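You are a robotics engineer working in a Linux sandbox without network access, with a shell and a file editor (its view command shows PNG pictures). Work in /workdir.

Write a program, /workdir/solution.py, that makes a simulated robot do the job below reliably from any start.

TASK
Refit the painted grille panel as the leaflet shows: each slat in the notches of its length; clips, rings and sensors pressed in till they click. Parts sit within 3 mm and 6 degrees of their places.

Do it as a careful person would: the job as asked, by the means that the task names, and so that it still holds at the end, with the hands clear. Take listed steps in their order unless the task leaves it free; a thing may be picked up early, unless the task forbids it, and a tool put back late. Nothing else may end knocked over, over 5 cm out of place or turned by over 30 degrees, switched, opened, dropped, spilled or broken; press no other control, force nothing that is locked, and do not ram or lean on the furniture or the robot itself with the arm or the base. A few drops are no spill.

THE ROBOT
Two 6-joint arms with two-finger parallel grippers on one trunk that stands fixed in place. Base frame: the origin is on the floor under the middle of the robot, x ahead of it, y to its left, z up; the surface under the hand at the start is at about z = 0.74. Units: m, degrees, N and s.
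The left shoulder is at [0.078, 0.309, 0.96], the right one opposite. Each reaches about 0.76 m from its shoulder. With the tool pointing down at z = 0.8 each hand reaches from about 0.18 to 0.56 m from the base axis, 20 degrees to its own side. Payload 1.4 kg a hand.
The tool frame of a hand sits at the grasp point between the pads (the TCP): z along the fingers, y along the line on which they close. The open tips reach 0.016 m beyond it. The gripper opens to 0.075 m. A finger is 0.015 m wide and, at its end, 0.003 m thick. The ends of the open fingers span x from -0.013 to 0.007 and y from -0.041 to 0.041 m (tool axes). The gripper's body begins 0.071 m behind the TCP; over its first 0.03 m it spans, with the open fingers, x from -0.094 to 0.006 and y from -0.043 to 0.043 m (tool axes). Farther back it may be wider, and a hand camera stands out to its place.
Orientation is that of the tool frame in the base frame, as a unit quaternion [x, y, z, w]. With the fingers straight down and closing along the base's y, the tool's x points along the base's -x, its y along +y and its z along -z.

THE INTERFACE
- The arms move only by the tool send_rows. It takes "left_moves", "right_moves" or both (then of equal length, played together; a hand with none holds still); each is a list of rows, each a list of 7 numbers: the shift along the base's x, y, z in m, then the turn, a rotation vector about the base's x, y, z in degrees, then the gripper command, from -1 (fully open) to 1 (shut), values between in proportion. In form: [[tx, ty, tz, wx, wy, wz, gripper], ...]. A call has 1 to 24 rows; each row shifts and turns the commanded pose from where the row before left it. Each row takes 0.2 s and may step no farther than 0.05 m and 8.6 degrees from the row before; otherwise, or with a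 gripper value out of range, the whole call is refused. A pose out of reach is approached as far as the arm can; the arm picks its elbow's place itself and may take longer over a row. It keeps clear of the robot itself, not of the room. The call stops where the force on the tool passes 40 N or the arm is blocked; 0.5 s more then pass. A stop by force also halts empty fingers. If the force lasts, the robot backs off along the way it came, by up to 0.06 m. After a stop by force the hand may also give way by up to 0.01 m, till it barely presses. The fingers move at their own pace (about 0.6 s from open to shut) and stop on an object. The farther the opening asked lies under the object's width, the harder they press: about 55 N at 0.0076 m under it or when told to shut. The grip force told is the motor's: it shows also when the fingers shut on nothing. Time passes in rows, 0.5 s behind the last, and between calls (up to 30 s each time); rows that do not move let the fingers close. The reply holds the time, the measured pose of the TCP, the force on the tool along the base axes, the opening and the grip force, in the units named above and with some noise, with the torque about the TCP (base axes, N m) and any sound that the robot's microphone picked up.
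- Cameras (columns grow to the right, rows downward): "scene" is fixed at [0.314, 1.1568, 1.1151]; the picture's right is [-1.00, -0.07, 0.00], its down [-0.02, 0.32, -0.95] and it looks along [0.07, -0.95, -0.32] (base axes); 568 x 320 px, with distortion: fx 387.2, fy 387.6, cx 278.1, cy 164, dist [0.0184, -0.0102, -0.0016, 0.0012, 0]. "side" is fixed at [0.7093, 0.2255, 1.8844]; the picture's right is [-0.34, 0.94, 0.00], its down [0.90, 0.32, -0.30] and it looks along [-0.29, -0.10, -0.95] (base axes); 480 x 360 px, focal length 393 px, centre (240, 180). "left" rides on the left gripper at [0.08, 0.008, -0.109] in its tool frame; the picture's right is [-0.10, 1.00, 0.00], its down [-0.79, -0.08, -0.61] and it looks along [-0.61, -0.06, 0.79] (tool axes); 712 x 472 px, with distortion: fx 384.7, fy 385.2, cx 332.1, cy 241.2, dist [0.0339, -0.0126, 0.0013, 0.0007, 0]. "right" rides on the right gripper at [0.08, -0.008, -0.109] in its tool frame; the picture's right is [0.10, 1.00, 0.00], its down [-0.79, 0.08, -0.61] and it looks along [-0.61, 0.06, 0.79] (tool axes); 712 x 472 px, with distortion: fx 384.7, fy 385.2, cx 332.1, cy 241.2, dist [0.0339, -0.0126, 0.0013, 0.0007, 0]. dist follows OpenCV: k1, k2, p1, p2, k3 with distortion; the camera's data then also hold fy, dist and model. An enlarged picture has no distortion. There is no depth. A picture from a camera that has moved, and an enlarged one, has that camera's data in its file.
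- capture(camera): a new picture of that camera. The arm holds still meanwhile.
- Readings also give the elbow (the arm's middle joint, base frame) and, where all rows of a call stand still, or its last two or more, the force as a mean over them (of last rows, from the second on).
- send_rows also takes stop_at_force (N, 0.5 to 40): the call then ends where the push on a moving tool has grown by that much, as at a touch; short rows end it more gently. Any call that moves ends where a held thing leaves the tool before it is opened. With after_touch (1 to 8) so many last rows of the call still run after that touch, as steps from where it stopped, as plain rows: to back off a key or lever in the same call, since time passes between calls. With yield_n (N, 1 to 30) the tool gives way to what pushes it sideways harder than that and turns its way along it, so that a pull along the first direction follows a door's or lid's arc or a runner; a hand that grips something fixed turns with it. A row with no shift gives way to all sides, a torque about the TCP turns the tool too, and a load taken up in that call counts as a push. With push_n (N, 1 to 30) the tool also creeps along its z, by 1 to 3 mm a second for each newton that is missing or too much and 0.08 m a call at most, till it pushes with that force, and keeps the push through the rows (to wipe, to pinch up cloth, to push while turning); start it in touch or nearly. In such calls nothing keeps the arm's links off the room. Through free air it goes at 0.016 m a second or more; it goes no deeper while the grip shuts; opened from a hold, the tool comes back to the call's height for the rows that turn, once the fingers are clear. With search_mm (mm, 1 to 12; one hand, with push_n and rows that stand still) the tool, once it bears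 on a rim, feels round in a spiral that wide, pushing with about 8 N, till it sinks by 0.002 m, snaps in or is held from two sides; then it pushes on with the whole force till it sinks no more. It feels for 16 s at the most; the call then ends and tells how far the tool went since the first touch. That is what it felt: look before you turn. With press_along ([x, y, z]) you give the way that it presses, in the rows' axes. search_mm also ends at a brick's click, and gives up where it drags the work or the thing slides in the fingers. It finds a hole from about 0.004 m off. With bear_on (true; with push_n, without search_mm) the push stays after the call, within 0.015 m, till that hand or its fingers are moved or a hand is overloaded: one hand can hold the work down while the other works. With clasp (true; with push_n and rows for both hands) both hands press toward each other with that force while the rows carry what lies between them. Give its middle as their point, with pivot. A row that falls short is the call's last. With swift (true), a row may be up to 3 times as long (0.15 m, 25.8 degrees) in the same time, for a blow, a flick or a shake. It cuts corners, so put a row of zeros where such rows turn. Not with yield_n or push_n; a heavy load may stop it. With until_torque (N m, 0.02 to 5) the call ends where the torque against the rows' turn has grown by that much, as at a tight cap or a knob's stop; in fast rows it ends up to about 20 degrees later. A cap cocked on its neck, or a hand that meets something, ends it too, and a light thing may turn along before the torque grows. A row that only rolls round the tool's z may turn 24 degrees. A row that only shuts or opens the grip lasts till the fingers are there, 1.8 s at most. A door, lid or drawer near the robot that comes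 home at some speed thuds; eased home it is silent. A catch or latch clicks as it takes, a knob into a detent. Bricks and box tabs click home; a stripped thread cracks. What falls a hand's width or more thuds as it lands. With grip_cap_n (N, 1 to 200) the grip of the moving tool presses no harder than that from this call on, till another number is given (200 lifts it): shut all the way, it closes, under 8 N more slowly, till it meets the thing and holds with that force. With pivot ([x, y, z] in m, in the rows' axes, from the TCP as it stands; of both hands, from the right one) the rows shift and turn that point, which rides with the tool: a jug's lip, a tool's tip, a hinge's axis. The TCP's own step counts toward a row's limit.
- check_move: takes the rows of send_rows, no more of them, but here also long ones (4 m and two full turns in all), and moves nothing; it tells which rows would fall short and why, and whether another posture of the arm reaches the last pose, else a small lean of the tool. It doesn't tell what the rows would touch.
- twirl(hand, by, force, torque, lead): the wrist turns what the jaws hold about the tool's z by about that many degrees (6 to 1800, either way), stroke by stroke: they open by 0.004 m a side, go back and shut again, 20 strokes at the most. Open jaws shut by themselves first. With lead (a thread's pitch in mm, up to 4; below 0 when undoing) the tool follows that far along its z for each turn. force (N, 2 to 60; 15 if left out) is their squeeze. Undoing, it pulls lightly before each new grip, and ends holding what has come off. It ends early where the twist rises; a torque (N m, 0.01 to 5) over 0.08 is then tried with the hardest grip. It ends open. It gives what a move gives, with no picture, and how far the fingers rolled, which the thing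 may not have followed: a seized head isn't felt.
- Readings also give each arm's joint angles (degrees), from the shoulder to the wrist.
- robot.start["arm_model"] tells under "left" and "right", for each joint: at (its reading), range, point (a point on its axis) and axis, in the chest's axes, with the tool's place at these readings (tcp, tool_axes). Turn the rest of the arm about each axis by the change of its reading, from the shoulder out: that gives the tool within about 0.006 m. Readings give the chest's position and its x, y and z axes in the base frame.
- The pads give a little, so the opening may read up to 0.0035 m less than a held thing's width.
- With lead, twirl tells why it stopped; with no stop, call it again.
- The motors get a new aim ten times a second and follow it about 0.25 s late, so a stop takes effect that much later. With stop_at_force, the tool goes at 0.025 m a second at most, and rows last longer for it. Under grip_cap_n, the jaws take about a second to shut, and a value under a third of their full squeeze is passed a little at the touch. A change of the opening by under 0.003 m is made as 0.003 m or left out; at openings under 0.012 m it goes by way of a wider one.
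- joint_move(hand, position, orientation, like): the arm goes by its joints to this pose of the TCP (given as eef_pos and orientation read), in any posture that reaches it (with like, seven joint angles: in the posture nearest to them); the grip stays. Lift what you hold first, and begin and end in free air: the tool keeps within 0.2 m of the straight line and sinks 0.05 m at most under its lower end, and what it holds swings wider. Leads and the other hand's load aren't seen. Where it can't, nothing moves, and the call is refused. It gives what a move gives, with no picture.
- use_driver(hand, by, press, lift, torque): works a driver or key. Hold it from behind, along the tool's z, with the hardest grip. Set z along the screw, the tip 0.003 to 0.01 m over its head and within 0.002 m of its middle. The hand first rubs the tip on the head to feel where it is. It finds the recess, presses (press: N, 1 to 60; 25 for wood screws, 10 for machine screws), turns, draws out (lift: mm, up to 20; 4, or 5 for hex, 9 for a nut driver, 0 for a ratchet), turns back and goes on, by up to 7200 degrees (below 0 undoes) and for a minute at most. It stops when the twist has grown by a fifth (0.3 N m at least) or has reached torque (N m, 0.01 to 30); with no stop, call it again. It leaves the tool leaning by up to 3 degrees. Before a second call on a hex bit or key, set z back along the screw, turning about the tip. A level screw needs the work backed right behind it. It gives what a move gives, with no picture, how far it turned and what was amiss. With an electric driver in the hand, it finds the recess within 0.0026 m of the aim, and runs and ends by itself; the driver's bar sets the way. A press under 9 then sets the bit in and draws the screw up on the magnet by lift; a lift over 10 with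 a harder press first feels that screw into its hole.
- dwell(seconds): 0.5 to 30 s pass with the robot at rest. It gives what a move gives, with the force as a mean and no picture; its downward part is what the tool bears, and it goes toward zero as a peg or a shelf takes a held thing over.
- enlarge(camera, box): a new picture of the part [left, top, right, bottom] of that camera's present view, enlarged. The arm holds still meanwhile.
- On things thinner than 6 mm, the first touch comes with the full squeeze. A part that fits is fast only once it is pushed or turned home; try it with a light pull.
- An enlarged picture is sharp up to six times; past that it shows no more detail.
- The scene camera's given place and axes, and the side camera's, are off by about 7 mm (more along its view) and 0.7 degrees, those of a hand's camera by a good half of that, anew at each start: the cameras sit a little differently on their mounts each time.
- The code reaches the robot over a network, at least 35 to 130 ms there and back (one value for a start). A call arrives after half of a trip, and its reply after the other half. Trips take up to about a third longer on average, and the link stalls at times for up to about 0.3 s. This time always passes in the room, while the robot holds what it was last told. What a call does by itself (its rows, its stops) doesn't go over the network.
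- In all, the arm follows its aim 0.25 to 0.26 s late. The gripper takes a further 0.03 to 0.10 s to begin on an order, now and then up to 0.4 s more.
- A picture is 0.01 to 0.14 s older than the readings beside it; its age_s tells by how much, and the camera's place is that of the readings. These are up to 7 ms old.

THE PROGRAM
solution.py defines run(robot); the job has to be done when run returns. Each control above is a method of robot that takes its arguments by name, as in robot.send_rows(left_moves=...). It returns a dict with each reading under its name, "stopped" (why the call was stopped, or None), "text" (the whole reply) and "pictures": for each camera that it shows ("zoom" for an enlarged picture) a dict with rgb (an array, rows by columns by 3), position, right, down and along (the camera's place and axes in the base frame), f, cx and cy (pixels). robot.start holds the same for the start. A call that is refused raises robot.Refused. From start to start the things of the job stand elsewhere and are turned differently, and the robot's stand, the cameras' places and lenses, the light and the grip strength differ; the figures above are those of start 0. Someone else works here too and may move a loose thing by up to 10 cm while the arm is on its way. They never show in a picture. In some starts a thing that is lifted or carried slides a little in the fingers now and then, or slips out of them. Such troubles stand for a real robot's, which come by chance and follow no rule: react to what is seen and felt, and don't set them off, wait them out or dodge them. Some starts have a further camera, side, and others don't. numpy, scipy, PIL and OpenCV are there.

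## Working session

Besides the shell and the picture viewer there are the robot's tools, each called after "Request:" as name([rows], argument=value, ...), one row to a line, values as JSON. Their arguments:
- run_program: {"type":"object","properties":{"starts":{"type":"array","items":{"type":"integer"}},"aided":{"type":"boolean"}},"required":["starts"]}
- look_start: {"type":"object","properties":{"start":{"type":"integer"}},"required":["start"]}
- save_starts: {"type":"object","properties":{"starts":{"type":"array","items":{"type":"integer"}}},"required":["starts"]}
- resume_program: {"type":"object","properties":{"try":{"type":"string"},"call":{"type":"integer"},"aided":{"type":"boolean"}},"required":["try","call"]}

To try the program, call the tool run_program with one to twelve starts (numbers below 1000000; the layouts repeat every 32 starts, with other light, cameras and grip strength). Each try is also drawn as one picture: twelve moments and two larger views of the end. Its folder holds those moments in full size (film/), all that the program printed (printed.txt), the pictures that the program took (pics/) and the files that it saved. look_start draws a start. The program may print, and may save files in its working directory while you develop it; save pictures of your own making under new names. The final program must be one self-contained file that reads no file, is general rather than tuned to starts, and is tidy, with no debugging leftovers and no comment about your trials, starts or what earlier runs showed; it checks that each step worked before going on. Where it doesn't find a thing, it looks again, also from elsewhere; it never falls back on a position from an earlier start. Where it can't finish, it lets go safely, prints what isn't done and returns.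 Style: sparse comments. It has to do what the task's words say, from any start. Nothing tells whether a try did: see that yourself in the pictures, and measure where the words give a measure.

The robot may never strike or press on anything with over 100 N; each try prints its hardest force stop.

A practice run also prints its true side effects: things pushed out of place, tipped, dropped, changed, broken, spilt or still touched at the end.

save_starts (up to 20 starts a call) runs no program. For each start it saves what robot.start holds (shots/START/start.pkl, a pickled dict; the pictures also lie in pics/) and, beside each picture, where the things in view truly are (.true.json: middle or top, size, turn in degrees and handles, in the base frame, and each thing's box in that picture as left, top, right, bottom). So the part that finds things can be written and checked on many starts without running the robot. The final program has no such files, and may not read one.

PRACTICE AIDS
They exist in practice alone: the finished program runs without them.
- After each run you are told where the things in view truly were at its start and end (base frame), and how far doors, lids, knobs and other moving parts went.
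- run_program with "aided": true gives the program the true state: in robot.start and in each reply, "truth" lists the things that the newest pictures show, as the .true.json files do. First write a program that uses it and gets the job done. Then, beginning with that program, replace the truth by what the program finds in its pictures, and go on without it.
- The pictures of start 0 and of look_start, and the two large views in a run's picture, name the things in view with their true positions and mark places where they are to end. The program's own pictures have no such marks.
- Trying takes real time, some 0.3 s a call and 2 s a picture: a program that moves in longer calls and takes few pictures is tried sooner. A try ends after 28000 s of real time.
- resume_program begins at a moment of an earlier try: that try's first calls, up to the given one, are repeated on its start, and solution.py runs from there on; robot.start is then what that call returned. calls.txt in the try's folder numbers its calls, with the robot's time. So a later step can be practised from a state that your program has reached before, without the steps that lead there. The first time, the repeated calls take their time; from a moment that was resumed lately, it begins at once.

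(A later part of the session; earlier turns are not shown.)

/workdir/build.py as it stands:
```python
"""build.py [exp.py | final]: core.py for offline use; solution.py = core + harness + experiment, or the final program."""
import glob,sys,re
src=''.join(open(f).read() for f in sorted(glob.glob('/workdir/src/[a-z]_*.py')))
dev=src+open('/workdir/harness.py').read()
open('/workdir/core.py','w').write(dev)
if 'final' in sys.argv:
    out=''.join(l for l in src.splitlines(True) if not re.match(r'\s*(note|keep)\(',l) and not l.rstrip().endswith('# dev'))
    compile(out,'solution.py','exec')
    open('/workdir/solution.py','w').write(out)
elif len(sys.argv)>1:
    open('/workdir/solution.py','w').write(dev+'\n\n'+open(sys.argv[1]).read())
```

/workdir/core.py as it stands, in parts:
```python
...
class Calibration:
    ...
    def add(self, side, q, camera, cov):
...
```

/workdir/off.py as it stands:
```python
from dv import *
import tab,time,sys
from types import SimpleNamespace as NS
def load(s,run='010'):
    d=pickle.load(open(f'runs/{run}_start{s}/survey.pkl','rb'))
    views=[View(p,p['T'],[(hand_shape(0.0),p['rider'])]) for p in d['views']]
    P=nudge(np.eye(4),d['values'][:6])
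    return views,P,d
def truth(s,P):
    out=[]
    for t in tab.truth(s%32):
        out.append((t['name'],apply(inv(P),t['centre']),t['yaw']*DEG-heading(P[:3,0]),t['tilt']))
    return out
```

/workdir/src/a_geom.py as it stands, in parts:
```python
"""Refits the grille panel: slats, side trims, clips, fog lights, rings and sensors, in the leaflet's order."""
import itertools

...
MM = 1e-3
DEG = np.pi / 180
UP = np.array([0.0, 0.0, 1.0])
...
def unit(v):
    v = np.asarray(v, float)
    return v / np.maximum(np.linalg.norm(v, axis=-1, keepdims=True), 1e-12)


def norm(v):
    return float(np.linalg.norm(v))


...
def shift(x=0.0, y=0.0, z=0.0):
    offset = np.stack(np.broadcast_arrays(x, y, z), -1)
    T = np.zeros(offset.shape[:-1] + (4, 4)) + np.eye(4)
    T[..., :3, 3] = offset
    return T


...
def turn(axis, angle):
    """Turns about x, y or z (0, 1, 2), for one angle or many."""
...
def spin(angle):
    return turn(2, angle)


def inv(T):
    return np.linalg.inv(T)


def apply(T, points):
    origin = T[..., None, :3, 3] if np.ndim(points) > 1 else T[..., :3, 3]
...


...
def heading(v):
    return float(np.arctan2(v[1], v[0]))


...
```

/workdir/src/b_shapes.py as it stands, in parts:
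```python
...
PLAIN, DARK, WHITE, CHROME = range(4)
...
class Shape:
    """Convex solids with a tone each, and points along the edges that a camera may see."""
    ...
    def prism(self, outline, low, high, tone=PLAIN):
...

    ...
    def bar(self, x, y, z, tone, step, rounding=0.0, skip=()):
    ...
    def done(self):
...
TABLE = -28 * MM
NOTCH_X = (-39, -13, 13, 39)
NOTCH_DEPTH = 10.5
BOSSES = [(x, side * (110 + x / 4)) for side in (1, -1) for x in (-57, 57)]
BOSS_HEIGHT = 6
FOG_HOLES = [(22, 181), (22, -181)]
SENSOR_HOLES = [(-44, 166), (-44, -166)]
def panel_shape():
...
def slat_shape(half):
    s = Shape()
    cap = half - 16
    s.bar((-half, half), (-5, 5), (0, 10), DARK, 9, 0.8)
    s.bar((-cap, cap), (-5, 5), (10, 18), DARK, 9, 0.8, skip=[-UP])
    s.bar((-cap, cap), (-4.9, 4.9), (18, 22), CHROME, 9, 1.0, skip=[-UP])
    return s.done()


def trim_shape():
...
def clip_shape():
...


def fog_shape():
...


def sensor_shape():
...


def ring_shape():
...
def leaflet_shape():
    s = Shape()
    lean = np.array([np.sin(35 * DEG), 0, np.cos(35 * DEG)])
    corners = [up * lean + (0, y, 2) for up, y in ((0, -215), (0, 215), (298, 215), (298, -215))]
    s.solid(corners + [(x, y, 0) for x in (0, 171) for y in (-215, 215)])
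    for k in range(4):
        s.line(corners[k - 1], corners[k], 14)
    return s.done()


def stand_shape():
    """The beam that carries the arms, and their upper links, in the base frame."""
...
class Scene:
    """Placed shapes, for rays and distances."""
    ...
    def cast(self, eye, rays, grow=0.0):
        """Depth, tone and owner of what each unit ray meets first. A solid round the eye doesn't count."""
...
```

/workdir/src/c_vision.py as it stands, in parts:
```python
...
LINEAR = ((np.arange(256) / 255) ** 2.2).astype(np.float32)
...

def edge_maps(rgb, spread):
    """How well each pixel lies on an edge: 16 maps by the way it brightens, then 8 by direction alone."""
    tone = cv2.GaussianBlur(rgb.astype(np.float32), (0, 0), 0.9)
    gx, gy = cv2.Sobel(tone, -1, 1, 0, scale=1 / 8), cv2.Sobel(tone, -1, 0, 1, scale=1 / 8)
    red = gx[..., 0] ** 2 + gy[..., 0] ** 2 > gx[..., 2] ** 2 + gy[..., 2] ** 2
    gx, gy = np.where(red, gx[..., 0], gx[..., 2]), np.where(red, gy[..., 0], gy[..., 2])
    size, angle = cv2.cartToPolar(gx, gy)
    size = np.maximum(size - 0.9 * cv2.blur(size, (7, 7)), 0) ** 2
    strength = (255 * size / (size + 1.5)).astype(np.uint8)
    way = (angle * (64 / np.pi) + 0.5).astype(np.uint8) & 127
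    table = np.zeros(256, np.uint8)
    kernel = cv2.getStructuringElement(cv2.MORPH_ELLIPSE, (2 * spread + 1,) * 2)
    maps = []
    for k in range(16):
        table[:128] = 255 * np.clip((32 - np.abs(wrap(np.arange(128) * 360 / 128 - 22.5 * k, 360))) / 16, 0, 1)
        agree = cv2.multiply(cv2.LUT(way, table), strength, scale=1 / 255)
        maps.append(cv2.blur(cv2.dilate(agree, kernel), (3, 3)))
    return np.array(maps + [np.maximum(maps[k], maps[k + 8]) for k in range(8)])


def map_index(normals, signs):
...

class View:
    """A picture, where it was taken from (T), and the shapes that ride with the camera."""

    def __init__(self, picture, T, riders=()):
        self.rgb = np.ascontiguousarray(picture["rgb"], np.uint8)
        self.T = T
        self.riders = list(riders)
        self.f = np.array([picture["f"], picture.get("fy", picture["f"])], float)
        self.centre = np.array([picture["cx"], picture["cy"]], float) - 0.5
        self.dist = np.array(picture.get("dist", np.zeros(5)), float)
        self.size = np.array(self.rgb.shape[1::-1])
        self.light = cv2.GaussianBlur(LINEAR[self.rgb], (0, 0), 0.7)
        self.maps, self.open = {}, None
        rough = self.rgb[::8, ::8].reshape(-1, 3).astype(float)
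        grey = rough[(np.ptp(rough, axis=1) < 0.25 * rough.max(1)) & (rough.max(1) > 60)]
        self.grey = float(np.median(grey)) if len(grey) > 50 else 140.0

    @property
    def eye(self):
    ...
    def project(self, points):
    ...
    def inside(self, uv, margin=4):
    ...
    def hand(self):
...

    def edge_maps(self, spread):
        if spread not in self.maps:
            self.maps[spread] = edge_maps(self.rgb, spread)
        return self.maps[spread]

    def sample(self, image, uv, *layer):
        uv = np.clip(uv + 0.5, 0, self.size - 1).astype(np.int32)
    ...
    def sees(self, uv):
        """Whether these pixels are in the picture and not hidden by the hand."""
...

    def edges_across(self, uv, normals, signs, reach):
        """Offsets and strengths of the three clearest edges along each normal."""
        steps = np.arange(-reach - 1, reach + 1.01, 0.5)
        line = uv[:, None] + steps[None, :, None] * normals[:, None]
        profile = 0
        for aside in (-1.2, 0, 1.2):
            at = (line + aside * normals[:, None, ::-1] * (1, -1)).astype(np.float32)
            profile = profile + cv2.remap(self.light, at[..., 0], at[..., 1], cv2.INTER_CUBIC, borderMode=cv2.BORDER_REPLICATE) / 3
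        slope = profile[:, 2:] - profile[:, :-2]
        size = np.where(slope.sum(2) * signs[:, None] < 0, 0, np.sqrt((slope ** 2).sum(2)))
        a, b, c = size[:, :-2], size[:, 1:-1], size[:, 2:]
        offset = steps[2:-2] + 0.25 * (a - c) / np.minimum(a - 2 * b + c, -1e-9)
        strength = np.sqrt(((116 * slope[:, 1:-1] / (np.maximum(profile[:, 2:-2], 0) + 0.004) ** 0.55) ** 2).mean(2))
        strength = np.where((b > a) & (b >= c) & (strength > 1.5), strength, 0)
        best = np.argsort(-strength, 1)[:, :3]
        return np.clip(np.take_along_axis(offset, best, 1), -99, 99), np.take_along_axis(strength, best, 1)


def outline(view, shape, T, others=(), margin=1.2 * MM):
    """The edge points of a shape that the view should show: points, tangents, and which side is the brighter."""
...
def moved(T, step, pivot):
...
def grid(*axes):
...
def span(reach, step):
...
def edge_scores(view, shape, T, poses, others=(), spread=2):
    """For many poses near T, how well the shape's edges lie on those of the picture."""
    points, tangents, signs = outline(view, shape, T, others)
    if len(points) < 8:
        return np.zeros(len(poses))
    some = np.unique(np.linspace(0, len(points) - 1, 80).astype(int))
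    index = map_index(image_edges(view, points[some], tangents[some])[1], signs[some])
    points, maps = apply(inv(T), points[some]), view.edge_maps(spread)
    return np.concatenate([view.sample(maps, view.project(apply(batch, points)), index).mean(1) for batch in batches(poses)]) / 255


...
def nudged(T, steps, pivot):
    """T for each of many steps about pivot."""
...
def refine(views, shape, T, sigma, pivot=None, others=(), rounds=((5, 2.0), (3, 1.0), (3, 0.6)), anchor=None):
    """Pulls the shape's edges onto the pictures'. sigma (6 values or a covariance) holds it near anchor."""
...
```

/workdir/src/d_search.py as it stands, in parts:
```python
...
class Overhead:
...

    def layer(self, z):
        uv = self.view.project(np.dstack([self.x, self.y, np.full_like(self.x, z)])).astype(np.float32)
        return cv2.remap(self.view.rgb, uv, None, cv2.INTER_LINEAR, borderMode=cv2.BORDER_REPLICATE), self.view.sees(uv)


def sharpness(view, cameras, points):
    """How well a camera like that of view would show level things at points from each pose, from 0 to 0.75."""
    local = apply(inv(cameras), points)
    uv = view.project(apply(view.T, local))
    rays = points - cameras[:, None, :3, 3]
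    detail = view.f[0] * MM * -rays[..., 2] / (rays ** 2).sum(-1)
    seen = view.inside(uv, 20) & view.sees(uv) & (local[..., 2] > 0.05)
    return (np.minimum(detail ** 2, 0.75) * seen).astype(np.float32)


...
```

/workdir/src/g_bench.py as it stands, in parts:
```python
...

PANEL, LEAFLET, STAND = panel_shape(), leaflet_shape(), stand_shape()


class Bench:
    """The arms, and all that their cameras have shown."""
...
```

View /workdir/tmp/m.png

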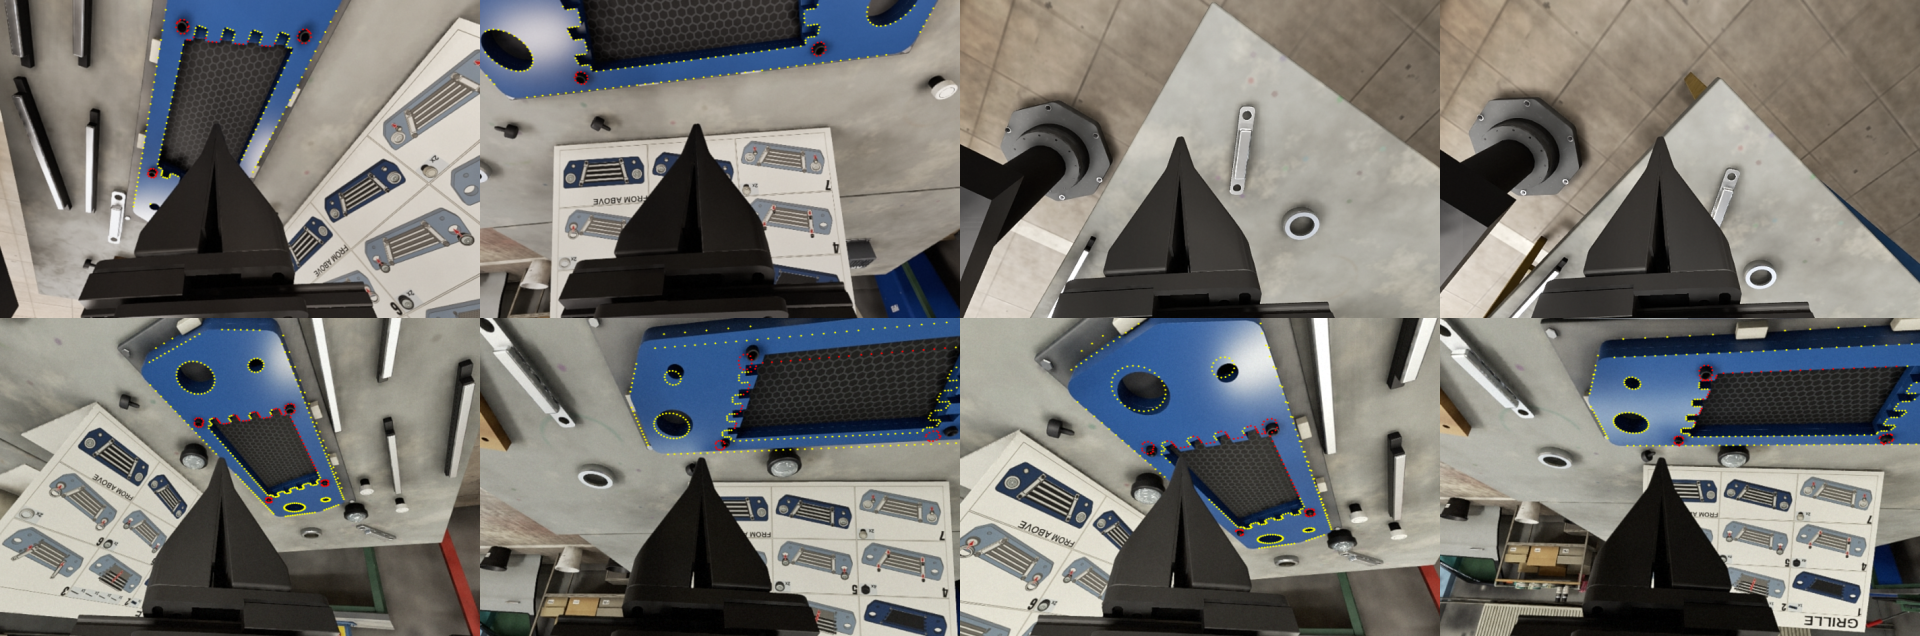

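```bash
cd /workdir && python3 - <<'E'
s=open('src/c_vision.py').read()
s=s.replace('''        rough = self.rgb[::8, ::8].reshape(-1, 3).astype(float)
        grey = rough[(np.ptp(rough, axis=1) < 0.25 * rough.max(1)) & (rough.max(1) > 60)]
        self.grey = float(np.median(grey)) if len(grey) > 50 else 140.0
''','''        self.grey = grey
''').replace("def __init__(self, picture, T, riders=()):","def __init__(self, picture, T, riders=(), grey=150.0):")
s=s.replace('''        self.light = cv2.GaussianBlur(LINEAR[self.rgb], (0, 0), 0.7)
        self.maps, self.open = {}, None
''','''        self.open = None
''')
s=s.replace('''    def edge_maps(self, spread):
        if spread not in self.maps:
            self.maps[spread] = edge_maps(self.rgb, spread)
        return self.maps[spread]

''','')
s=s.replace("cv2.remap(self.light,","cv2.remap(linear_light(self),").replace("view.edge_maps(spread)","edge_maps(view, spread)")
s=s.replace('''def edge_maps(rgb, spread):''','''@functools.lru_cache(4)
def linear_light(view):
    return cv2.GaussianBlur(LINEAR[view.rgb], (0, 0), 0.7)


@functools.lru_cache(2)
def edge_maps(view, spread):''').replace("tone = cv2.GaussianBlur(rgb.astype","tone = cv2.GaussianBlur(view.rgb.astype")
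s=s.replace('''    def edges_across(''','''    def table_grey(self):
        """How bright the bare table is in this view, or None if little of it shows."""
        uv = self.project(np.c_[grid(span(0.22, 0.015), span(0.5, 0.015)), np.full(31 * 67, TABLE)])
        rgb = self.sample(self.rgb, uv[self.sees(uv)]).astype(float).reshape(-1, 3)
        level = rgb.max(1)[(np.ptp(rgb, axis=1) < 0.25 * rgb.max(1)) & (rgb.max(1) > 70)]
        return float(np.median(level)) if len(level) > 100 else None

    def darkness(self, rgb):
        return np.clip((0.66 - rgb.max(-1) / self.grey) / 0.22, 0, 1)

    def whiteness(self, rgb):
        return np.clip((rgb.mean(-1) / self.grey - 0.95) / 0.2, 0, 1)

    def edges_across(''')
s+='''

SCATTER = np.random.default_rng(0).normal(size=(4000, 6))


def pin_down(view, shape, T, cov, pivot, others=(), enough=0.85, anchor=None):
    """Like refine, but from further guesses as long as the fit is poor."""
    anchor = T if anchor is None else anchor
    rounds = ((8, 4), (5, 2), (3, 1), (3, 0.6))
    best = refine([view], shape, T, cov, pivot, others, rounds, anchor)
    if best.score < enough and best.count:
        poses = nudged(T, SCATTER @ np.linalg.cholesky(cov).T, pivot)
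        for k in np.argsort(-edge_scores(view, shape, T, poses, others, 3))[:5]:
            fit = refine([view], shape, poses[k], cov, pivot, others, rounds, anchor)
            best = fit if fit.score > best.score and fit.count > 0.6 * best.count else best
            if best.score >= enough:
                break
    return best


def likeness(view, shape, T, others=()):
    """How well the picture is dark, white or neither where the shape says so, and the share of it that is in sight."""
    low, high = shape.hull.min(0) - 4 * MM, shape.hull.max(0) + 4 * MM
    points = apply(T, low + (high - low) * np.random.default_rng(0).random((500, 3)))
    uv, rays = view.project(points), unit(points - view.eye)
    scene = Scene([(shape, T)] + list(others) + view.hand())
    blur = max(0.6 * MM, 1.2 * norm(T[:3, 3] - view.eye) / view.f[0])
    _, tone, owner = scene.cast(view.eye, rays, np.where(scene.owners == 0, -blur, blur))
    _, outer_tone, outer_owner = scene.cast(view.eye, rays, blur)
    whole = Scene([(shape, T)]).cast(view.eye, rays, -blur)[2] == 0
    shown = view.inside(uv, 1)
    rgb = view.sample(view.rgb, uv).astype(float)
    dark, sure = view.darkness(rgb), shown & (owner == 0) & (tone == outer_tone)
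    grey = np.ptp(rgb, axis=1) < 0.3 * rgb.max(1) + 12
    result = 1.0
    for where, match, enough in ((sure & (tone == DARK), dark * grey, 0.8), (sure & (tone == WHITE), view.whiteness(rgb), 0.6),
                                 (sure & (tone == CHROME), (1 - dark) * grey, 0.6), (shown & (outer_owner < 0), 1 - dark, 0.7)):
        if where.sum() > 5:
            result *= min(match[where].mean() / enough, 1)
    return result, (shown & (owner == 0)).sum() / max(whole.sum(), 1)
'''
open('src/c_vision.py','w').write(s)
s=open('src/a_geom.py').read().replace("import itertools","import functools\nimport itertools")
open('src/a_geom.py','w').write(s)
s=open('src/b_shapes.py').read()
s=s.replace('''    s.bar((-half, half), (-5, 5), (0, 10), DARK, 9, 0.8)
    s.bar((-cap, cap), (-5, 5), (10, 18), DARK, 9, 0.8, skip=[-UP])
    s.bar((-cap, cap), (-4.9, 4.9), (18, 22), CHROME, 9, 1.0, skip=[-UP])''','''    s.bar((-half, half), (-5, 5), (0, 10), DARK, 12, 0.8)
    s.bar((-cap, cap), (-5, 5), (10, 18), DARK, 12, 0.8, skip=[-UP])
    s.bar((-cap, cap), (-4.9, 4.9), (18, 22), CHROME, 12, 1.0, skip=[-UP])''')
s=s.replace("for up, y in ((0, -215), (0, 215), (298, 215), (298, -215))","for up, y in ((0, -212), (0, 212), (298, 212), (298, -212))")
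s+='''

class Kind:
    """A kind of part. It is taken across width, with the pads above floor (mm over its foot), at one of slides along x."""

    def __init__(self, name, shape, width, floor, seats, rests, slides=(0,)):
        self.name, self.shape, self.seats = name, shape, seats
        self.width, self.floor, self.slides = width * MM, floor * MM, np.array(slides) * MM
        self.round = len(slides) == 1
        self.rests = []
        for T in rests:
            middle = apply(T, shape.middle)
            self.rests.append(shift(-middle[0], -middle[1], -apply(T, shape.hull)[:, 2].min()) @ T)


def seat(x, y, z, angle=0.0):
    return shift(x * MM, y * MM, z * MM) @ spin(angle)


UPRIGHT, LYING, UPSIDE_DOWN = np.eye(4), turn(1, np.pi / 2), turn(0, np.pi)
SLATS = [Kind(name + " slat", slat_shape(110 + x / 4), 10, 6, [seat(x, 0, -NOTCH_DEPTH, np.pi / 2)], [UPRIGHT], (0, 25, 45, 60))
         for name, x in zip(("shortest", "short", "long", "longest"), NOTCH_X)]
TRIM = Kind("side trim", trim_shape(), 17.5, 7.5, [seat(0, 110 * side, 0, side * np.arctan(0.25)) for side in (1, -1)], [UPRIGHT], (-20, 0, 12, 25))
CLIP = Kind("push clip", clip_shape(), 19, 15, [seat(x, y, BOSS_HEIGHT - 14) for x, y in BOSSES], [LYING])
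FOG = Kind("fog light", fog_shape(), 48, 17.5, [seat(x, y, -16) for x, y in FOG_HOLES], [UPRIGHT])
RING = Kind("fog light ring", ring_shape(), 58, 2.5, [seat(x, y, 0) for x, y in FOG_HOLES], [UPRIGHT])
SENSOR = Kind("parking sensor", sensor_shape(), 22, 17.5, [seat(x, y, -16) for x, y in SENSOR_HOLES], [UPRIGHT])
FAMILIES = [SLATS, [TRIM], [CLIP], [FOG], [RING], [SENSOR]]


class Part:
    def __init__(self, kind, T, score=1.0):
        self.kind, self.T, self.score = kind, T, score
        self.seat = None

    @property
    def shape(self):
        return self.kind.shape

    @property
    def middle(self):
        return apply(self.T, self.shape.middle)
'''
open('src/b_shapes.py','w').write(s)
s=open('src/d_search.py').read()
s=s.replace('''    def layer(self, z):
        uv = self.view.project(np.dstack([self.x, self.y, np.full_like(self.x, z)])).astype(np.float32)
        return cv2.remap(self.view.rgb, uv, None, cv2.INTER_LINEAR, borderMode=cv2.BORDER_REPLICATE), self.view.sees(uv)
''','''    def layer(self, z):
        uv = self.view.project(np.dstack([self.x, self.y, np.full_like(self.x, z)])).astype(np.float32)
        return cv2.remap(self.view.rgb, uv, None, cv2.INTER_LINEAR, borderMode=cv2.BORDER_REPLICATE), self.view.sees(uv)
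''')
s+='''

def find_leaflet(view):
    steps = grid(span(0.1, 4 * MM), span(0.2, 5 * MM), [0], [0], [0], span(8 * DEG, 2 * DEG))
    others, fits = [(PANEL, np.eye(4))], []
    for yaw in (-17 * DEG, 0, 17 * DEG):
        T = shift(0.2, 0, TABLE) @ spin(yaw)
        poses = nudged(T, steps, T[:3, 3])
        T = poses[edge_scores(view, LEAFLET, T, poses, others, 3).argmax()]
        fits.append(refine([view], LEAFLET, T, (0.02, 0.02, 0.001, 0.002, 0.03, 0.1), T[:3, 3], others, ((8, 4), (5, 2), (3, 1))))
    best = max(fits, key=lambda fit: fit.score * (fit.count > 25))
    return best.T if best.score > 0.5 and best.count > 25 else None


class Evidence:
    """What several views show on level planes over a patch of table or panel: edges by direction, and tones."""

    STEP, LEVELS, RIM = 2 * MM, np.array([6, 11, 15, 21, 26]) * MM, 66
    DARK, LIGHT, WHITE, WOOD = 8, 9, 10, 11

    def __init__(self, views, low, high, ground, fixtures):
        self.low, self.ground = np.array(low), ground
        self.cells = np.ceil((np.array(high) - low) / self.STEP / 4).astype(int) * 4
        sums = np.zeros((len(self.LEVELS), 13, *self.cells), np.uint16)
        coarse = self.low + self.STEP * (4 * grid(*(np.arange(n // 4) for n in self.cells)) + 1.5)
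        coarse = np.c_[coarse, np.full(len(coarse), ground + 14 * MM)]
        scene = Scene(fixtures)
        for view in views:
            weight = 30 * sharpness(view, view.T[None], coarse, 3)[0]
            lit = np.nonzero(weight > 2)[0]
            if len(lit):
                weight[lit] *= scene.cast(view.eye, unit(coarse[lit] - view.eye))[0] > np.linalg.norm(coarse[lit] - view.eye, axis=1)
                self.gather(view, (weight * (weight > 2)).astype(np.uint16).reshape(self.cells // 4).repeat(4, 0).repeat(4, 1), sums)
        self.maps = np.zeros((len(self.LEVELS), 12, *(self.cells + 2 * self.RIM)), np.uint8)
        for level, layer in enumerate(sums):
            self.maps[level, :, self.RIM:-self.RIM, self.RIM:-self.RIM] = layer[:12] * (255 / np.maximum(layer[12], 1)).astype(np.float32)

    def gather(self, view, weights, sums):
        i, j = np.nonzero(weights)
        points = np.c_[self.low + self.STEP * np.c_[i, j], np.full(len(i), self.ground + 14 * MM)]
        flow = [(view.project(points + step) - view.project(points)).astype(np.float32) for step in MM * np.eye(3)[:2]]
        index = [map_index((np.cos(a) * flow[0] + np.sin(a) * flow[1])[:, ::-1] * (-1, 1), np.zeros(1)) for a in np.arange(8) * np.pi / 8]
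        for level, height in enumerate(self.LEVELS):
            points[:, 2] = self.ground + height
            uv = view.project(points)
            u, v = np.clip(uv + 0.5, 0, view.size - 1).astype(np.int32).T
            rgb = view.rgb[v, u].astype(np.float32)
            dark, wood = view.darkness(rgb), (rgb[:, 0] > 1.6 * rgb[:, 2] + 8) & (rgb[:, 0] > 0.6 * view.grey)
            layers = [edge_maps(view, 2)[k, v, u] / np.float32(255) for k in index] + [dark, 1 - dark, view.whiteness(rgb), wood, 1]
            weight = 8 * weights[i, j] * view.sees(uv)
            for channel, layer in enumerate(layers):
                sums[level, channel][i, j] += (layer * weight).astype(np.uint16)

    def spots(self, kind, rest, count):
        """The poses at which a part that rests like this suits the evidence best."""
        x, y, z, direction, channel = template(kind, rest).T
        levels = np.abs(z[:, None] - self.LEVELS).argmin(1)
        best, best_yaw = np.zeros(self.cells, np.uint16), np.zeros(self.cells, np.float32)
        for yaw in yaws_of(kind, rest):
            channels = np.where(channel < 0, np.round((direction + yaw) * 8 / np.pi) % 8, channel).astype(int)
            i, j = np.round(apply(spin(yaw), np.c_[x, y, z])[:, :2] / self.STEP).astype(int).T + self.RIM
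            total = np.zeros(self.cells, np.uint16)
            for level, k, a, b in zip(levels, channels, i, j):
                total += self.maps[level, k, a:a + self.cells[0], b:b + self.cells[1]]
            best_yaw[total > best] = yaw
            best = np.maximum(best, total)
        found = []
        while len(found) < count and best.max() > 0.45 * 255 * len(x):
            cell = np.array(np.unravel_index(best.argmax(), best.shape))
            T = shift(*(self.low + self.STEP * cell), self.ground) @ spin(best_yaw[tuple(cell)]) @ kind.rests[rest]
            found.append((best.max() / 255 / len(x), T))
            taken = cv2.convexHull(np.round((apply(T, kind.shape.hull)[:, :2] - self.low) / self.STEP).astype(np.int32)[:, ::-1].copy())
            cv2.fillConvexPoly(best, taken, 0)
            cv2.polylines(best, [taken], True, 0, 5)
        return found

    def blocks(self):
        """Wooden things on the table, as boxes."""
        wood = cv2.morphologyEx((self.maps[2, self.WOOD] > 110).astype(np.uint8), cv2.MORPH_OPEN, np.ones((5, 5), np.uint8))
        found = []
        for contour in cv2.findContours(wood, cv2.RETR_EXTERNAL, cv2.CHAIN_APPROX_SIMPLE)[0]:
            if cv2.contourArea(contour) > 200:
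                s = Shape()
                s.prism((self.low + self.STEP * (cv2.boxPoints(cv2.minAreaRect(contour))[:, ::-1] - self.RIM)) / MM, -28, -8)
                found.append((s.done(), np.eye(4)))
        return found


def yaws_of(kind, rest):
    if kind.round:
        return [0.0] if abs(kind.rests[rest][2, 2]) > 0.99 else np.arange(16) * np.pi / 8
    return np.arange(0, 180 if abs(kind.rests[rest][2, 2]) > 0.99 else 360, 2 if kind in SLATS else 3) * DEG


@functools.lru_cache(None)
def template(kind, rest):
    """A resting part from above: x, y, height, and an edge's direction or else the channel of a tone."""
    T = kind.rests[rest]
    above = View({"rgb": np.zeros((400, 400, 3)), "f": 1400, "cx": 200, "cy": 200}, shift(0, 0, 1) @ turn(0, np.pi))
    points, tangents, _ = outline(above, kind.shape, T)
    level = (np.abs(tangents[:, 2]) < 0.5) & (points[:, 2] > 3 * MM)
    rows = [thinned(np.c_[points, np.arctan2(tangents[:, 1], tangents[:, 0]), np.full(len(points), -1)][level], 48)]
    size = np.abs(apply(T, kind.shape.hull)).max(0) + 7 * MM
    points = grid(span(size[0], 1.5 * MM), span(size[1], 1.5 * MM), [10 * MM])
    rays, scene = unit(points - above.eye), Scene([(kind.shape, T)])
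    depth, tone, _ = scene.cast(above.eye, rays, -1.5 * MM)
    beside = (scene.cast(above.eye, rays, 4 * MM)[2] < 0) & (scene.cast(above.eye, rays, 7 * MM)[2] == 0)
    points[:, 2] = np.where(np.isfinite(depth), 1 - depth, 10 * MM)
    for where, channel, count in ((tone == DARK, Evidence.DARK, 24), (tone == WHITE, Evidence.WHITE, 24), (beside, Evidence.LIGHT, 14)):
        rows.append(thinned(np.c_[points, np.zeros(len(points)), np.full(len(points), channel)][where], count))
    return np.vstack(rows)


def thinned(rows, count):
    return rows[np.random.default_rng(0).permutation(len(rows))[:count]]


def fit_resting(view, kind, T, others, reach=6 * MM, rise=1.5 * MM):
    """A part that rests about at T, fitted to a view and scored."""
    middle = apply(T, kind.shape.middle)
    along = 24 * MM if kind in SLATS else reach
    axes = spin(0 if kind.round else heading(T[:3, 0]))[:3, :3]
    offsets = grid(span(max(along, reach), max(1.2 * MM, reach / 12)), span(reach, max(1.2 * MM, reach / 12)), [0]) @ axes.T
    lying = kind.round and abs(T[2, 2]) < 0.99
    fits = []
    for yaw in np.arange(8) * np.pi / 4 if lying else [0]:
        start = moved(T, np.r_[0, 0, 0, 0, 0, yaw], middle)
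        turns = span(16 * DEG, 8 * DEG) if lying else [0] if kind.round else span(reach / 0.12, 0.7 * DEG)
        poses = nudged(start, np.array([np.r_[offset, 0, 0, a] for offset in offsets for a in turns]), middle)
        scores = edge_scores(view, kind.shape, start, poses, others)
        fits.append((scores.max(), poses[scores.argmax()]))
    best = Part(kind, T, 0.0)
    best.sight = 0.0
    for _, start in sorted(fits, key=lambda item: -item[0])[:3]:
        level = 4 * DEG if lying else 0.4 * DEG
        fit = refine([view], kind.shape, start, (4 * MM, 4 * MM, rise, level, level, 10 * DEG), None, others)
        like, sight = likeness(view, kind.shape, fit.T, others)
        if fit.score * like > best.score:
            best.T, best.score, best.sight, best.dev = fit.T, fit.score * like, sight, (round(fit.score, 2), round(like, 2), fit.count)
    return best


def overlap(a, b):
    outlines = [cv2.convexHull(apply(part.T, part.shape.hull)[:, :2].astype(np.float32) * 1000) for part in (a, b)]
    return cv2.intersectConvexConvex(*outlines)[0] / min(map(cv2.contourArea, outlines))


def find_parts(views, evidence, families, others):
    """All parts of these families that the views show, the surest first."""
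    jobs = []
    for family in families:
        kind = family[len(family) // 2]
        for rest in range(len(kind.rests)):
            for rough, T in evidence.spots(kind, rest, 3 * len(family) * len(kind.seats) + 2):
                corners = apply(T, kind.shape.hull)
                merits = np.array([np.sqrt(sharpness(view, view.T[None], corners, 6)[0]).mean() for view in views])
                jobs += [(k, family, T, rough) for k in np.argsort(-merits)[:2] if merits[k] > 0.7 * merits.max() > 0]
    found = []
    for k, family, T, rough in sorted(jobs, key=lambda job: job[0]):
        part = max((fit_resting(views[k], kind, T, others) for kind in family), key=lambda part: part.score)
        part.rough, part.view = rough, k  # dev
        part.score *= min(part.sight + 0.15, 1)
        found.append(part)
    parts = []
    for part in sorted(found, key=lambda part: -part.score):
        if part.score > 0.2 and all(overlap(part, other) < 0.3 for other in parts):
            parts.append(part)
    return parts
'''
s=s.replace('''def sharpness(view, cameras, points):''','''def sharpness(view, cameras, points, margin=20):''').replace("view.inside(uv, 20)","view.inside(uv, margin)")
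open('src/d_search.py','w').write(s)
s=open('src/g_bench.py').read()
s=s.replace('''PANEL, LEAFLET, STAND = panel_shape(), leaflet_shape(), stand_shape()


''','')
open('src/g_bench.py','w').write(s)
s=open('src/b_shapes.py').read()
s=s.replace("UPRIGHT, LYING, UPSIDE_DOWN =","PANEL, LEAFLET, STAND = panel_shape(), leaflet_shape(), stand_shape()\nUPRIGHT, LYING, UPSIDE_DOWN =")
open('src/b_shapes.py','w').write(s)
E
python3 build.py; cat > t5.py <<'E'
from off import *
for s in map(int,sys.argv[1:]):
    views,P,d=load(s); t=time.time()
    g=[v.table_grey() for v in views]; grey=np.median([x for x in g if x])
    for v,x in zip(views,g): v.grey=x or grey
    L=find_leaflet(views[5]); fx=[(PANEL,np.eye(4)),(STAND,inv(P)),(LEAFLET,L)]
    c=apply(inv(P),[(0.15,-.53,0),(0.15,.8,0),(.8,-.53,0),(.8,.8,0)])[:,:2]
    E=Evidence(views,c.min(0),c.max(0),TABLE,fx); t1=time.time()-t
    B=E.blocks(); parts=find_parts(views,E,FAMILIES,fx+B); tr=truth(s,P)
    print('start',s,'grey',[round(x) for x in g if x],'blocks',len(B),'t',round(t1,1),round(time.time()-t,1))
    used=set()
    for p in parts:
        k=min(range(16),key=lambda k:norm(tr[k][1]-p.middle)); e=(p.middle-tr[k][1])/MM
        ok=norm(e)<8 and tr[k][0]==p.kind.name
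        if ok: used.add(k)
        if not ok or p.score<0.7 or norm(e)>4: print('  ','ok ' if ok else 'BAD',p.kind.name,round(p.score,2),p.dev,round(p.sight,2),'rough',round(p.rough,2),'view',p.view,(p.middle/MM).round(),e.round(1) if norm(e)<30 else '',tr[k][0] if norm(e)<30 and not ok else '')
    print('   missed',[(tr[k][0],(tr[k][1]/MM).round()) for k in range(16) if k not in used])
    im=np.dstack([E.maps[2,8],E.maps[2,:8].max(0),E.maps[2,11]//2+E.maps[4,10]//2])[66:-66,66:-66].copy()
    cv2.imwrite(f'tmp/ev{s}.png',im[::-1,::-1])
E
python3 t5.py 0 1 2 3 && python3 mont.py tmp/m.png 2 900 tmp/ev{0,1,2,3}.png
```

```text
start 0 grey [151, 166, 158, 160, 165, 153, 154, 169, 149, 161, 169, 153, 155, 154, 154, 169, 168, 160, 159, 165] blocks 3 t 2.7 12.5
   ok  longest slat 0.96 (0.96, 1.0, 53) 1.0 rough 0.77 view 1 [-151.  137.  -21.] [ 3.7  2.  -2.3] 
   BAD fog light 0.93 (0.93, 1.0, 123) 1.0 rough 0.65 view 7 [  57. -305.  -10.] [9.2 1.5 1.7] fog light
   ok  long slat 0.92 (0.92, 1.0, 57) 1.0 rough 0.73 view 8 [-208. -112.  -19.] [ 3.8  1.9 -0.7] 
   ok  parking sensor 0.89 (0.89, 1.0, 96) 1.0 rough 0.82 view 2 [119. 264. -17.] [ 1.3  4.3 -0.6] 
   ok  side trim 0.88 (0.88, 1.0, 123) 0.98 rough 0.9 view 9 [-181.  445.  -23.] [-3.8 -0.4 -1.3] 
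   ok  push clip 0.86 (0.86, 1.0, 76) 1.0 rough 0.74 view 19 [-141. -417.  -19.] [ 3.5 -3.7  0.8] 
   ok  push clip 0.86 (0.86, 1.0, 78) 1.0 rough 0.83 view 1 [127. -83. -18.] [3.9 3.8 1.7] 
   BAD side trim 0.85 (0.85, 1.0, 137) 1.0 rough 0.81 view 7 [-109. -314.  -20.] [ 8.7 -0.5  1.6] side trim
   ok  fog light ring 0.7 (0.72, np.float64(0.98), 160) 1.0 rough 0.83 view 19 [  72. -498.  -25.] [-0.1 -0.9 -3.7] 
   ok  fog light ring 0.68 (0.68, 1.0, 166) 1.0 rough 0.89 view 11 [-117.  313.  -21.] [-2.8  3.2  1.3] 
   BAD side trim 0.67 (0.67, 1.0, 109) 0.93 rough 0.71 view 16 [ -28. -666.  -20.]  
   BAD long slat 0.57 (0.7, np.float64(0.81), 57) 1.0 rough 0.66 view 17 [-158. -192.  -19.] [  2.9 -25.3  -0.3] shortest slat
   BAD push clip 0.57 (0.57, 1.0, 75) 1.0 rough 0.65 view 0 [-217.   41.  -19.]  
   BAD push clip 0.55 (0.55, 1.0, 73) 1.0 rough 0.68 view 0 [-152.   28.  -19.]  
   ok  push clip 0.49 (0.71, np.float64(0.69), 76) 1.0 rough 0.67 view 12 [-101. -355.  -19.] [5.4 3.1 1.1] 
   BAD side trim 0.48 (0.48, 1.0, 129) 1.0 rough 0.63 view 16 [-134. -667.  -20.]  
   BAD push clip 0.42 (0.42, 1.0, 77) 1.0 rough 0.67 view 1 [-141.   82.  -19.]  
   BAD push clip 0.4 (0.4, 1.0, 76) 1.0 rough 0.66 view 1 [-136.  137.  -19.] [18.2  1.9  0.2] longest slat
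   BAD push clip 0.39 (0.4, np.float64(0.96), 64) 1.0 rough 0.69 view 1 [-144.  114.  -19.] [ 10.2 -21.1   0.2] longest slat
   BAD push clip 0.38 (0.4, np.float64(0.95), 73) 1.0 rough 0.67 view 0 [-150.   56.  -19.]  
   BAD parking sensor 0.35 (0.35, 1.0, 58) 1.0 rough 0.62 view 16 [ -18. -687.  -14.]  
   BAD push clip 0.33 (0.39, np.float64(0.85), 74) 1.0 rough 0.65 view 2 [-138.  185.  -19.]  
   BAD parking sensor 0.32 (0.32, 1.0, 51) 1.0 rough 0.62 view 16 [ -55. -689.  -15.]  
   BAD fog light ring 0.3 (0.3, 1.0, 164) 1.0 rough 0.46 view 16 [ -80. -630.  -20.]  
   BAD shortest slat 0.28 (0.28, 1.0, 52) 1.0 rough 0.58 view 7 [-179. -169.  -17.] [-18.1  -2.3   1.5] shortest slat
   BAD fog light ring 0.27 (0.27, 1.0, 166) 1.0 rough 0.47 view 16 [-240. -695.  -22.]  
   BAD parking sensor 0.26 (0.26, 1.0, 51) 1.0 rough 0.62 view 16 [  30. -699.  -15.]  
   BAD parking sensor 0.25 (0.25, 1.0, 51) 1.0 rough 0.62 view 16 [ -89. -699.  -15.]  
   BAD fog light ring 0.25 (0.25, 1.0, 161) 1.0 rough 0.47 view 16 [-290. -701.  -21.]  
   BAD fog light ring 0.21 (0.21, 1.0, 161) 1.0 rough 0.45 view 18 [ 231. -656.  -22.]  
   missed [('shortest slat', array([-160., -167.,  -18.])), ('side trim', array([-118., -313.,  -21.])), ('fog light', array([  48., -307.,  -12.]))]
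start 1 grey [152, 157, 167, 162, 168, 159, 153, 172, 151, 151, 145, 152, 157, 161, 156, 162, 156, 161, 167] blocks 1 t 2.5 12.9
   BAD push clip 0.94 (0.94, 1.0, 61) 1.0 rough 0.75 view 16 [ 111. -270.  -19.] [ 5.8 15.9 -0.7] push clip
   BAD side trim 0.94 (0.94, 1.0, 130) 1.0 rough 0.88 view 7 [-76. 323. -22.] [-7.3 11.1 -2.4] side trim
   BAD push clip 0.93 (0.93, 1.0, 72) 1.0 rough 0.87 view 13 [-131. -218.  -18.] [ 7.6 10.2  0.7] push clip
   BAD longest slat 0.93 (0.93, 1.0, 51) 1.0 rough 0.72 view 0 [-149.   99.  -20.] [-1.4  8.4 -3.5] longest slat
   BAD fog light 0.92 (0.92, 1.0, 113) 1.0 rough 0.69 view 17 [ 116. -218.  -12.] [ 7.1 14.9 -2.4] fog light
   BAD parking sensor 0.92 (0.92, 1.0, 84) 1.0 rough 0.89 view 8 [-142.  398.  -17.] [-9.7 10.2 -2.2] parking sensor
   BAD long slat 0.92 (0.92, 1.0, 56) 1.0 rough 0.78 view 6 [-217. -170.  -18.] [ 4.6  6.9 -0.9] long slat
   BAD fog light 0.91 (0.91, 1.0, 127) 1.0 rough 0.68 view 4 [160. 302. -12.] [-7.7 15.4 -2. ] fog light
   BAD parking sensor 0.9 (0.9, 1.0, 101) 1.0 rough 0.77 view 8 [ 87. 385. -16.] [-12.2  17.   -2.3] parking sensor
   BAD push clip 0.89 (0.89, 1.0, 74) 1.0 rough 0.72 view 18 [  26. -463.  -18.] [11.8 10.4  0.7] push clip
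   BAD push clip 0.87 (0.87, 1.0, 73) 1.0 rough 0.78 view 17 [-185. -357.  -17.] [10.5  7.8  2. ] push clip
   BAD shortest slat 0.83 (0.83, 1.0, 122) 1.0 rough 0.64 view 12 [-172. -170.  -18.] [ 6.1  6.3 -0.7] shortest slat
   BAD side trim 0.8 (0.8, 1.0, 130) 1.0 rough 0.79 view 17 [ -67. -309.  -23.] [ 9.3  9.9 -2.9] side trim
   BAD fog light ring 0.68 (0.68, 1.0, 141) 0.9 rough 0.82 view 20 [ -87. -524.  -22.] [14.5  2.6 -0.6] fog light ring
   BAD fog light ring 0.65 (0.68, np.float64(0.95), 165) 1.0 rough 0.87 view 9 [  3. 490. -22.] [-11.9  15.8  -1.7] fog light ring
   BAD long slat 0.53 (0.53, 1.0, 55) 0.86 rough 0.67 view 6 [-218.   64.  -17.] [ -2.2 -24.8  -0.2] short slat
   BAD push clip 0.4 (0.51, np.float64(0.79), 74) 1.0 rough 0.68 view 17 [ -73. -486.  -19.]  
   BAD push clip 0.38 (0.46, np.float64(0.82), 75) 1.0 rough 0.68 view 0 [-209.  185.  -19.]  
   BAD long slat 0.37 (0.65, np.float64(0.83), 26) 0.53 rough 0.59 view 2 [  82. -115.  -16.]  
   BAD parking sensor 0.36 (0.36, 1.0, 84) 1.0 rough 0.54 view 1 [160. 139. -15.]  
   BAD push clip 0.34 (0.49, np.float64(0.69), 79) 1.0 rough 0.69 view 4 [146. 278. -19.] [-21.6  -9.1  -9.1] fog light
   BAD parking sensor 0.32 (0.32, 1.0, 94) 1.0 rough 0.54 view 20 [-319. -639.  -15.]  
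   BAD shortest slat 0.3 (0.34, np.float64(0.88), 47) 1.0 rough 0.59 view 12 [-200. -267.  -17.]  
   BAD push clip 0.27 (0.34, np.float64(0.8), 67) 1.0 rough 0.68 view 1 [-144.   81.  -19.] [ 4.  -9.5 -2.1] longest slat
   BAD parking sensor 0.26 (0.26, 1.0, 88) 1.0 rough 0.59 view 20 [-266. -630.  -15.]  
   BAD short slat 0.25 (0.28, np.float64(0.89), 148) 1.0 rough 0.58 view 12 [-185. -180.  -17.] [-6.1 -3.2  0.4] shortest slat
   BAD push clip 0.25 (0.32, np.float64(0.79), 70) 1.0 rough 0.68 view 1 [-148.   56.  -18.]  
   BAD push clip 0.25 (0.34, np.float64(0.74), 79) 1.0 rough 0.69 view 0 [-130.  126.  -19.]  
   BAD parking sensor 0.25 (0.25, 1.0, 85) 1.0 rough 0.56 view 20 [-250. -630.  -15.]  
   BAD push clip 0.24 (0.31, np.float64(0.79), 71) 1.0 rough 0.69 view 1 [-151.   42.  -18.]  
   BAD fog light ring 0.23 (0.23, 1.0, 151) 0.97 rough 0.46 view 1 [-118.  160.  -22.]  
   BAD fog light ring 0.22 (0.22, 1.0, 158) 0.98 rough 0.46 view 14 [ 151. -168.  -21.]  
   BAD shortest slat 0.21 (0.37, np.float64(0.56), 56) 1.0 rough 0.58 view 1 [-172.   81.  -15.] [-24.3 -10.2   1.3] longest slat
   missed [('shortest slat', array([-178., -177.,  -17.])), ('short slat', array([-216.,   89.,  -17.])), ('long slat', array([-221., -176.,  -17.])), ('longest slat', array([-148.,   91.,  -17.])), ('side trim', array([-69., 312., -19.])), ('fog light', array([168., 287., -10.])), ('side trim', array([ -76., -319.,  -20.])), ('fog light', array([ 109., -233.,  -10.])), ('fog light ring', array([ 14., 475., -20.])), ('fog light ring', array([-101., -527.,  -21.])), ('parking sensor', array([100., 368., -14.])), ('parking sensor', array([-132.,  387.,  -15.])), ('push clip', array([-139., -229.,  -19.])), ('push clip', array([ 105., -286.,  -18.])), ('push clip', array([  14.,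 -474.,  -19.])), ('push clip', array([-195., -365.,  -19.]))]
start 2 grey [166, 183, 199, 183, 178, 181, 199, 190, 184, 186, 137, 147, 150, 151, 150, 173, 144, 149] blocks 2 t 2.6 11.2
   BAD longest slat 0.96 (0.96, 1.0, 46) 0.97 rough 0.79 view 1 [-130.  133.  -18.] [12.4 -5.8 -1.6] longest slat
   BAD shortest slat 0.95 (0.95, 1.0, 44) 0.99 rough 0.61 view 12 [-166. -118.  -21.] [ 6.6 -4.3 -3.6] shortest slat
   BAD parking sensor 0.94 (0.94, 1.0, 93) 1.0 rough 0.8 view 8 [ 55. 471. -16.] [14.7 -9.6 -2.9] parking sensor
   BAD push clip 0.94 (0.94, 1.0, 74) 1.0 rough 0.8 view 0 [-111. -139.  -18.] [ 8.  -5.7  0.7] push clip
   BAD side trim 0.93 (0.93, 1.0, 162) 1.0 rough 0.94 view 6 [-103.  357.  -21.] [16.8 -8.  -2. ] side trim
   BAD parking sensor 0.93 (0.93, 1.0, 84) 1.0 rough 0.86 view 8 [-29. 413. -16.] [14.3 -8.1 -2. ] parking sensor
   BAD short slat 0.92 (0.92, 1.0, 58) 1.0 rough 0.66 view 1 [-223.  130.  -19.] [11.4 -3.9 -2.8] short slat
   BAD push clip 0.92 (0.92, 1.0, 65) 1.0 rough 0.81 view 10 [ 113. -206.  -19.] [  5.  -11.4  -0.2] push clip
   BAD push clip 0.9 (0.9, 1.0, 74) 1.0 rough 0.75 view 16 [ 205. -357.  -18.] [  0.2 -12.    1. ] push clip
   ok  long slat 0.88 (0.88, 1.0, 57) 1.0 rough 0.84 view 16 [-205. -229.  -19.] [ 4.4 -6.1 -1.2] 
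   BAD push clip 0.87 (0.87, 1.0, 54) 0.93 rough 0.74 view 12 [-102. -210.  -20.] [ 6.7 -7.6 -0.5] push clip
   BAD fog light 0.83 (0.83, 1.0, 122) 1.0 rough 0.72 view 7 [ 94. 275. -12.] [ 14.5 -10.1  -2.4] fog light
   BAD fog light 0.82 (0.82, 1.0, 123) 1.0 rough 0.75 view 2 [138.  60. -13.] [ 11.6 -10.7  -3. ] fog light
   BAD side trim 0.82 (0.82, 1.0, 110) 0.96 rough 0.81 view 14 [  96. -499.  -21.] [ -0.8 -10.5  -0.5] side trim
   BAD fog light ring 0.73 (0.77, np.float64(0.95), 160) 1.0 rough 0.84 view 0 [ 189. -228.  -21.] [  4.9 -10.9  -0.5] fog light ring
   BAD fog light ring 0.69 (0.71, np.float64(0.97), 165) 1.0 rough 0.86 view 6 [  3. 322. -21.] [ 14.4 -11.7  -1.3] fog light ring
   BAD push clip 0.53 (0.53, 1.0, 72) 1.0 rough 0.76 view 2 [-231.   37.  -19.]  
   BAD longest slat 0.43 (0.68, np.float64(0.78), 27) 0.67 rough 0.59 view 1 [ 83. -60. -17.]  
   BAD push clip 0.36 (0.36, 1.0, 70) 1.0 rough 0.67 view 2 [-220.   69.  -19.]  
   BAD short slat 0.35 (0.35, 1.0, 55) 1.0 rough 0.65 view 17 [-185. -233.  -18.] [ 24.8 -10.2  -0.2] long slat
   BAD parking sensor 0.29 (0.29, 1.0, 88) 0.99 rough 0.57 view 1 [ 190. -119.  -15.]  
   BAD push clip 0.27 (0.31, np.float64(0.86), 77) 1.0 rough 0.69 view 1 [-119.  195.  -19.]  
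   BAD longest slat 0.25 (0.3, np.float64(0.86), 59) 1.0 rough 0.6 view 8 [-263.  162.  -17.]  
   BAD push clip 0.25 (0.3, np.float64(0.82), 77) 1.0 rough 0.69 view 1 [-117.  157.  -19.]  
   BAD parking sensor 0.23 (0.36, np.float64(0.62), 99) 0.99 rough 0.57 view 3 [ 189. -104.  -15.]  
   BAD fog light ring 0.21 (0.21, 1.0, 152) 1.0 rough 0.49 view 13 [ 252. -257.  -21.]  
   missed [('shortest slat', array([-172., -114.,  -17.])), ('short slat', array([-234.,  134.,  -17.])), ('longest slat', array([-142.,  139.,  -16.])), ('side trim', array([-120.,  365.,  -19.])), ('fog light', array([ 79., 285., -10.])), ('side trim', array([  97., -489.,  -20.])), ('fog light', array([126.,  71., -10.])), ('fog light ring', array([-12., 333., -20.])), ('fog light ring', array([ 185., -217.,  -21.])), ('parking sensor', array([ 41., 480., -13.])), ('parking sensor', array([-43., 421., -14.])), ('push clip', array([-109., -202.,  -19.])), ('push clip', array([ 108., -194.,  -19.])), ('push clip', array([-119., -134.,  -19.])), ('push clip', array([ 205., -345.,  -19.]))]
start 3 grey [145, 163, 157, 174, 162, 167, 165, 163, 154, 147, 144, 161, 152, 150, 152, 147, 157, 163] blocks 1 t 2.5 11.9
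   BAD longest slat 0.98 (0.98, 1.0, 45) 0.95 rough 0.75 view 16 [-131.   -5.  -19.] [-1.9  4.7 -0.9] long slat
   ok  parking sensor 0.91 (0.91, 1.0, 96) 1.0 rough 0.85 view 8 [-65. 368. -17.] [-5.3 -2.8 -1.3] 
   ok  push clip 0.9 (0.9, 1.0, 71) 1.0 rough 0.81 view 20 [-174. -445.  -18.] [ 0.3 -4.7  1.6] 
   ok  push clip 0.89 (0.89, 1.0, 79) 1.0 rough 0.78 view 19 [-215. -403.  -18.] [ 0.2 -4.1  1.8] 
   ok  longest slat 0.72 (0.96, np.float64(0.75), 164) 1.0 rough 0.72 view 7 [-123.  273.  -21.] [-1.3 -5.8 -3.2] 
   ok  fog light ring 0.7 (0.7, 1.0, 152) 1.0 rough 0.78 view 5 [251. 290. -22.] [-4.1 -3.1 -0.1] 
   ok  fog light ring 0.7 (0.72, np.float64(0.97), 160) 1.0 rough 0.85 view 20 [  85. -326.  -22.] [-2.7 -4.4 -0.3] 
   BAD longest slat 0.5 (0.5, 1.0, 38) 0.84 rough 0.57 view 2 [  84. -163.  -16.]  
   BAD short slat 0.49 (0.58, np.float64(0.84), 68) 1.0 rough 0.63 view 16 [-271. -101.  -18.]  
   BAD push clip 0.46 (0.54, np.float64(0.85), 47) 0.85 rough 0.66 view 11 [168. 437. -19.] [-0.9 21.9  1.7] side trim
   BAD side trim 0.46 (0.46, 1.0, 128) 1.0 rough 0.58 view 20 [-108. -613.  -21.]  
   BAD parking sensor 0.45 (0.45, 1.0, 86) 1.0 rough 0.55 view 12 [ 187. -167.  -15.]  
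   BAD parking sensor 0.39 (0.43, np.float64(0.9), 91) 1.0 rough 0.57 view 1 [199. 104. -15.]  
   BAD short slat 0.34 (0.49, np.float64(0.69), 68) 1.0 rough 0.58 view 16 [-272. -259.  -17.]  
   BAD push clip 0.29 (0.47, np.float64(0.61), 69) 1.0 rough 0.66 view 11 [208. 454. -19.]  
   BAD long slat 0.27 (0.39, np.float64(0.69), 153) 1.0 rough 0.6 view 15 [ 168. -348.  -17.]  
   BAD fog light ring 0.26 (0.26, 1.0, 135) 0.91 rough 0.46 view 3 [188. 187. -22.]  
   BAD fog light ring 0.23 (0.23, 1.0, 155) 1.0 rough 0.46 view 1 [-119.   82.  -21.]  
   BAD push clip 0.22 (0.4, np.float64(0.55), 59) 1.0 rough 0.69 view 5 [214. 287. -19.]  
   BAD push clip 0.21 (0.39, np.float64(0.53), 68) 1.0 rough 0.66 view 18 [ -74. -363.  -18.]  
   BAD push clip 0.2 (0.34, np.float64(0.58), 66) 1.0 rough 0.69 view 8 [212. 275. -18.]  
   missed [('long slat', array([-129.,  -10.,  -18.]))]
```

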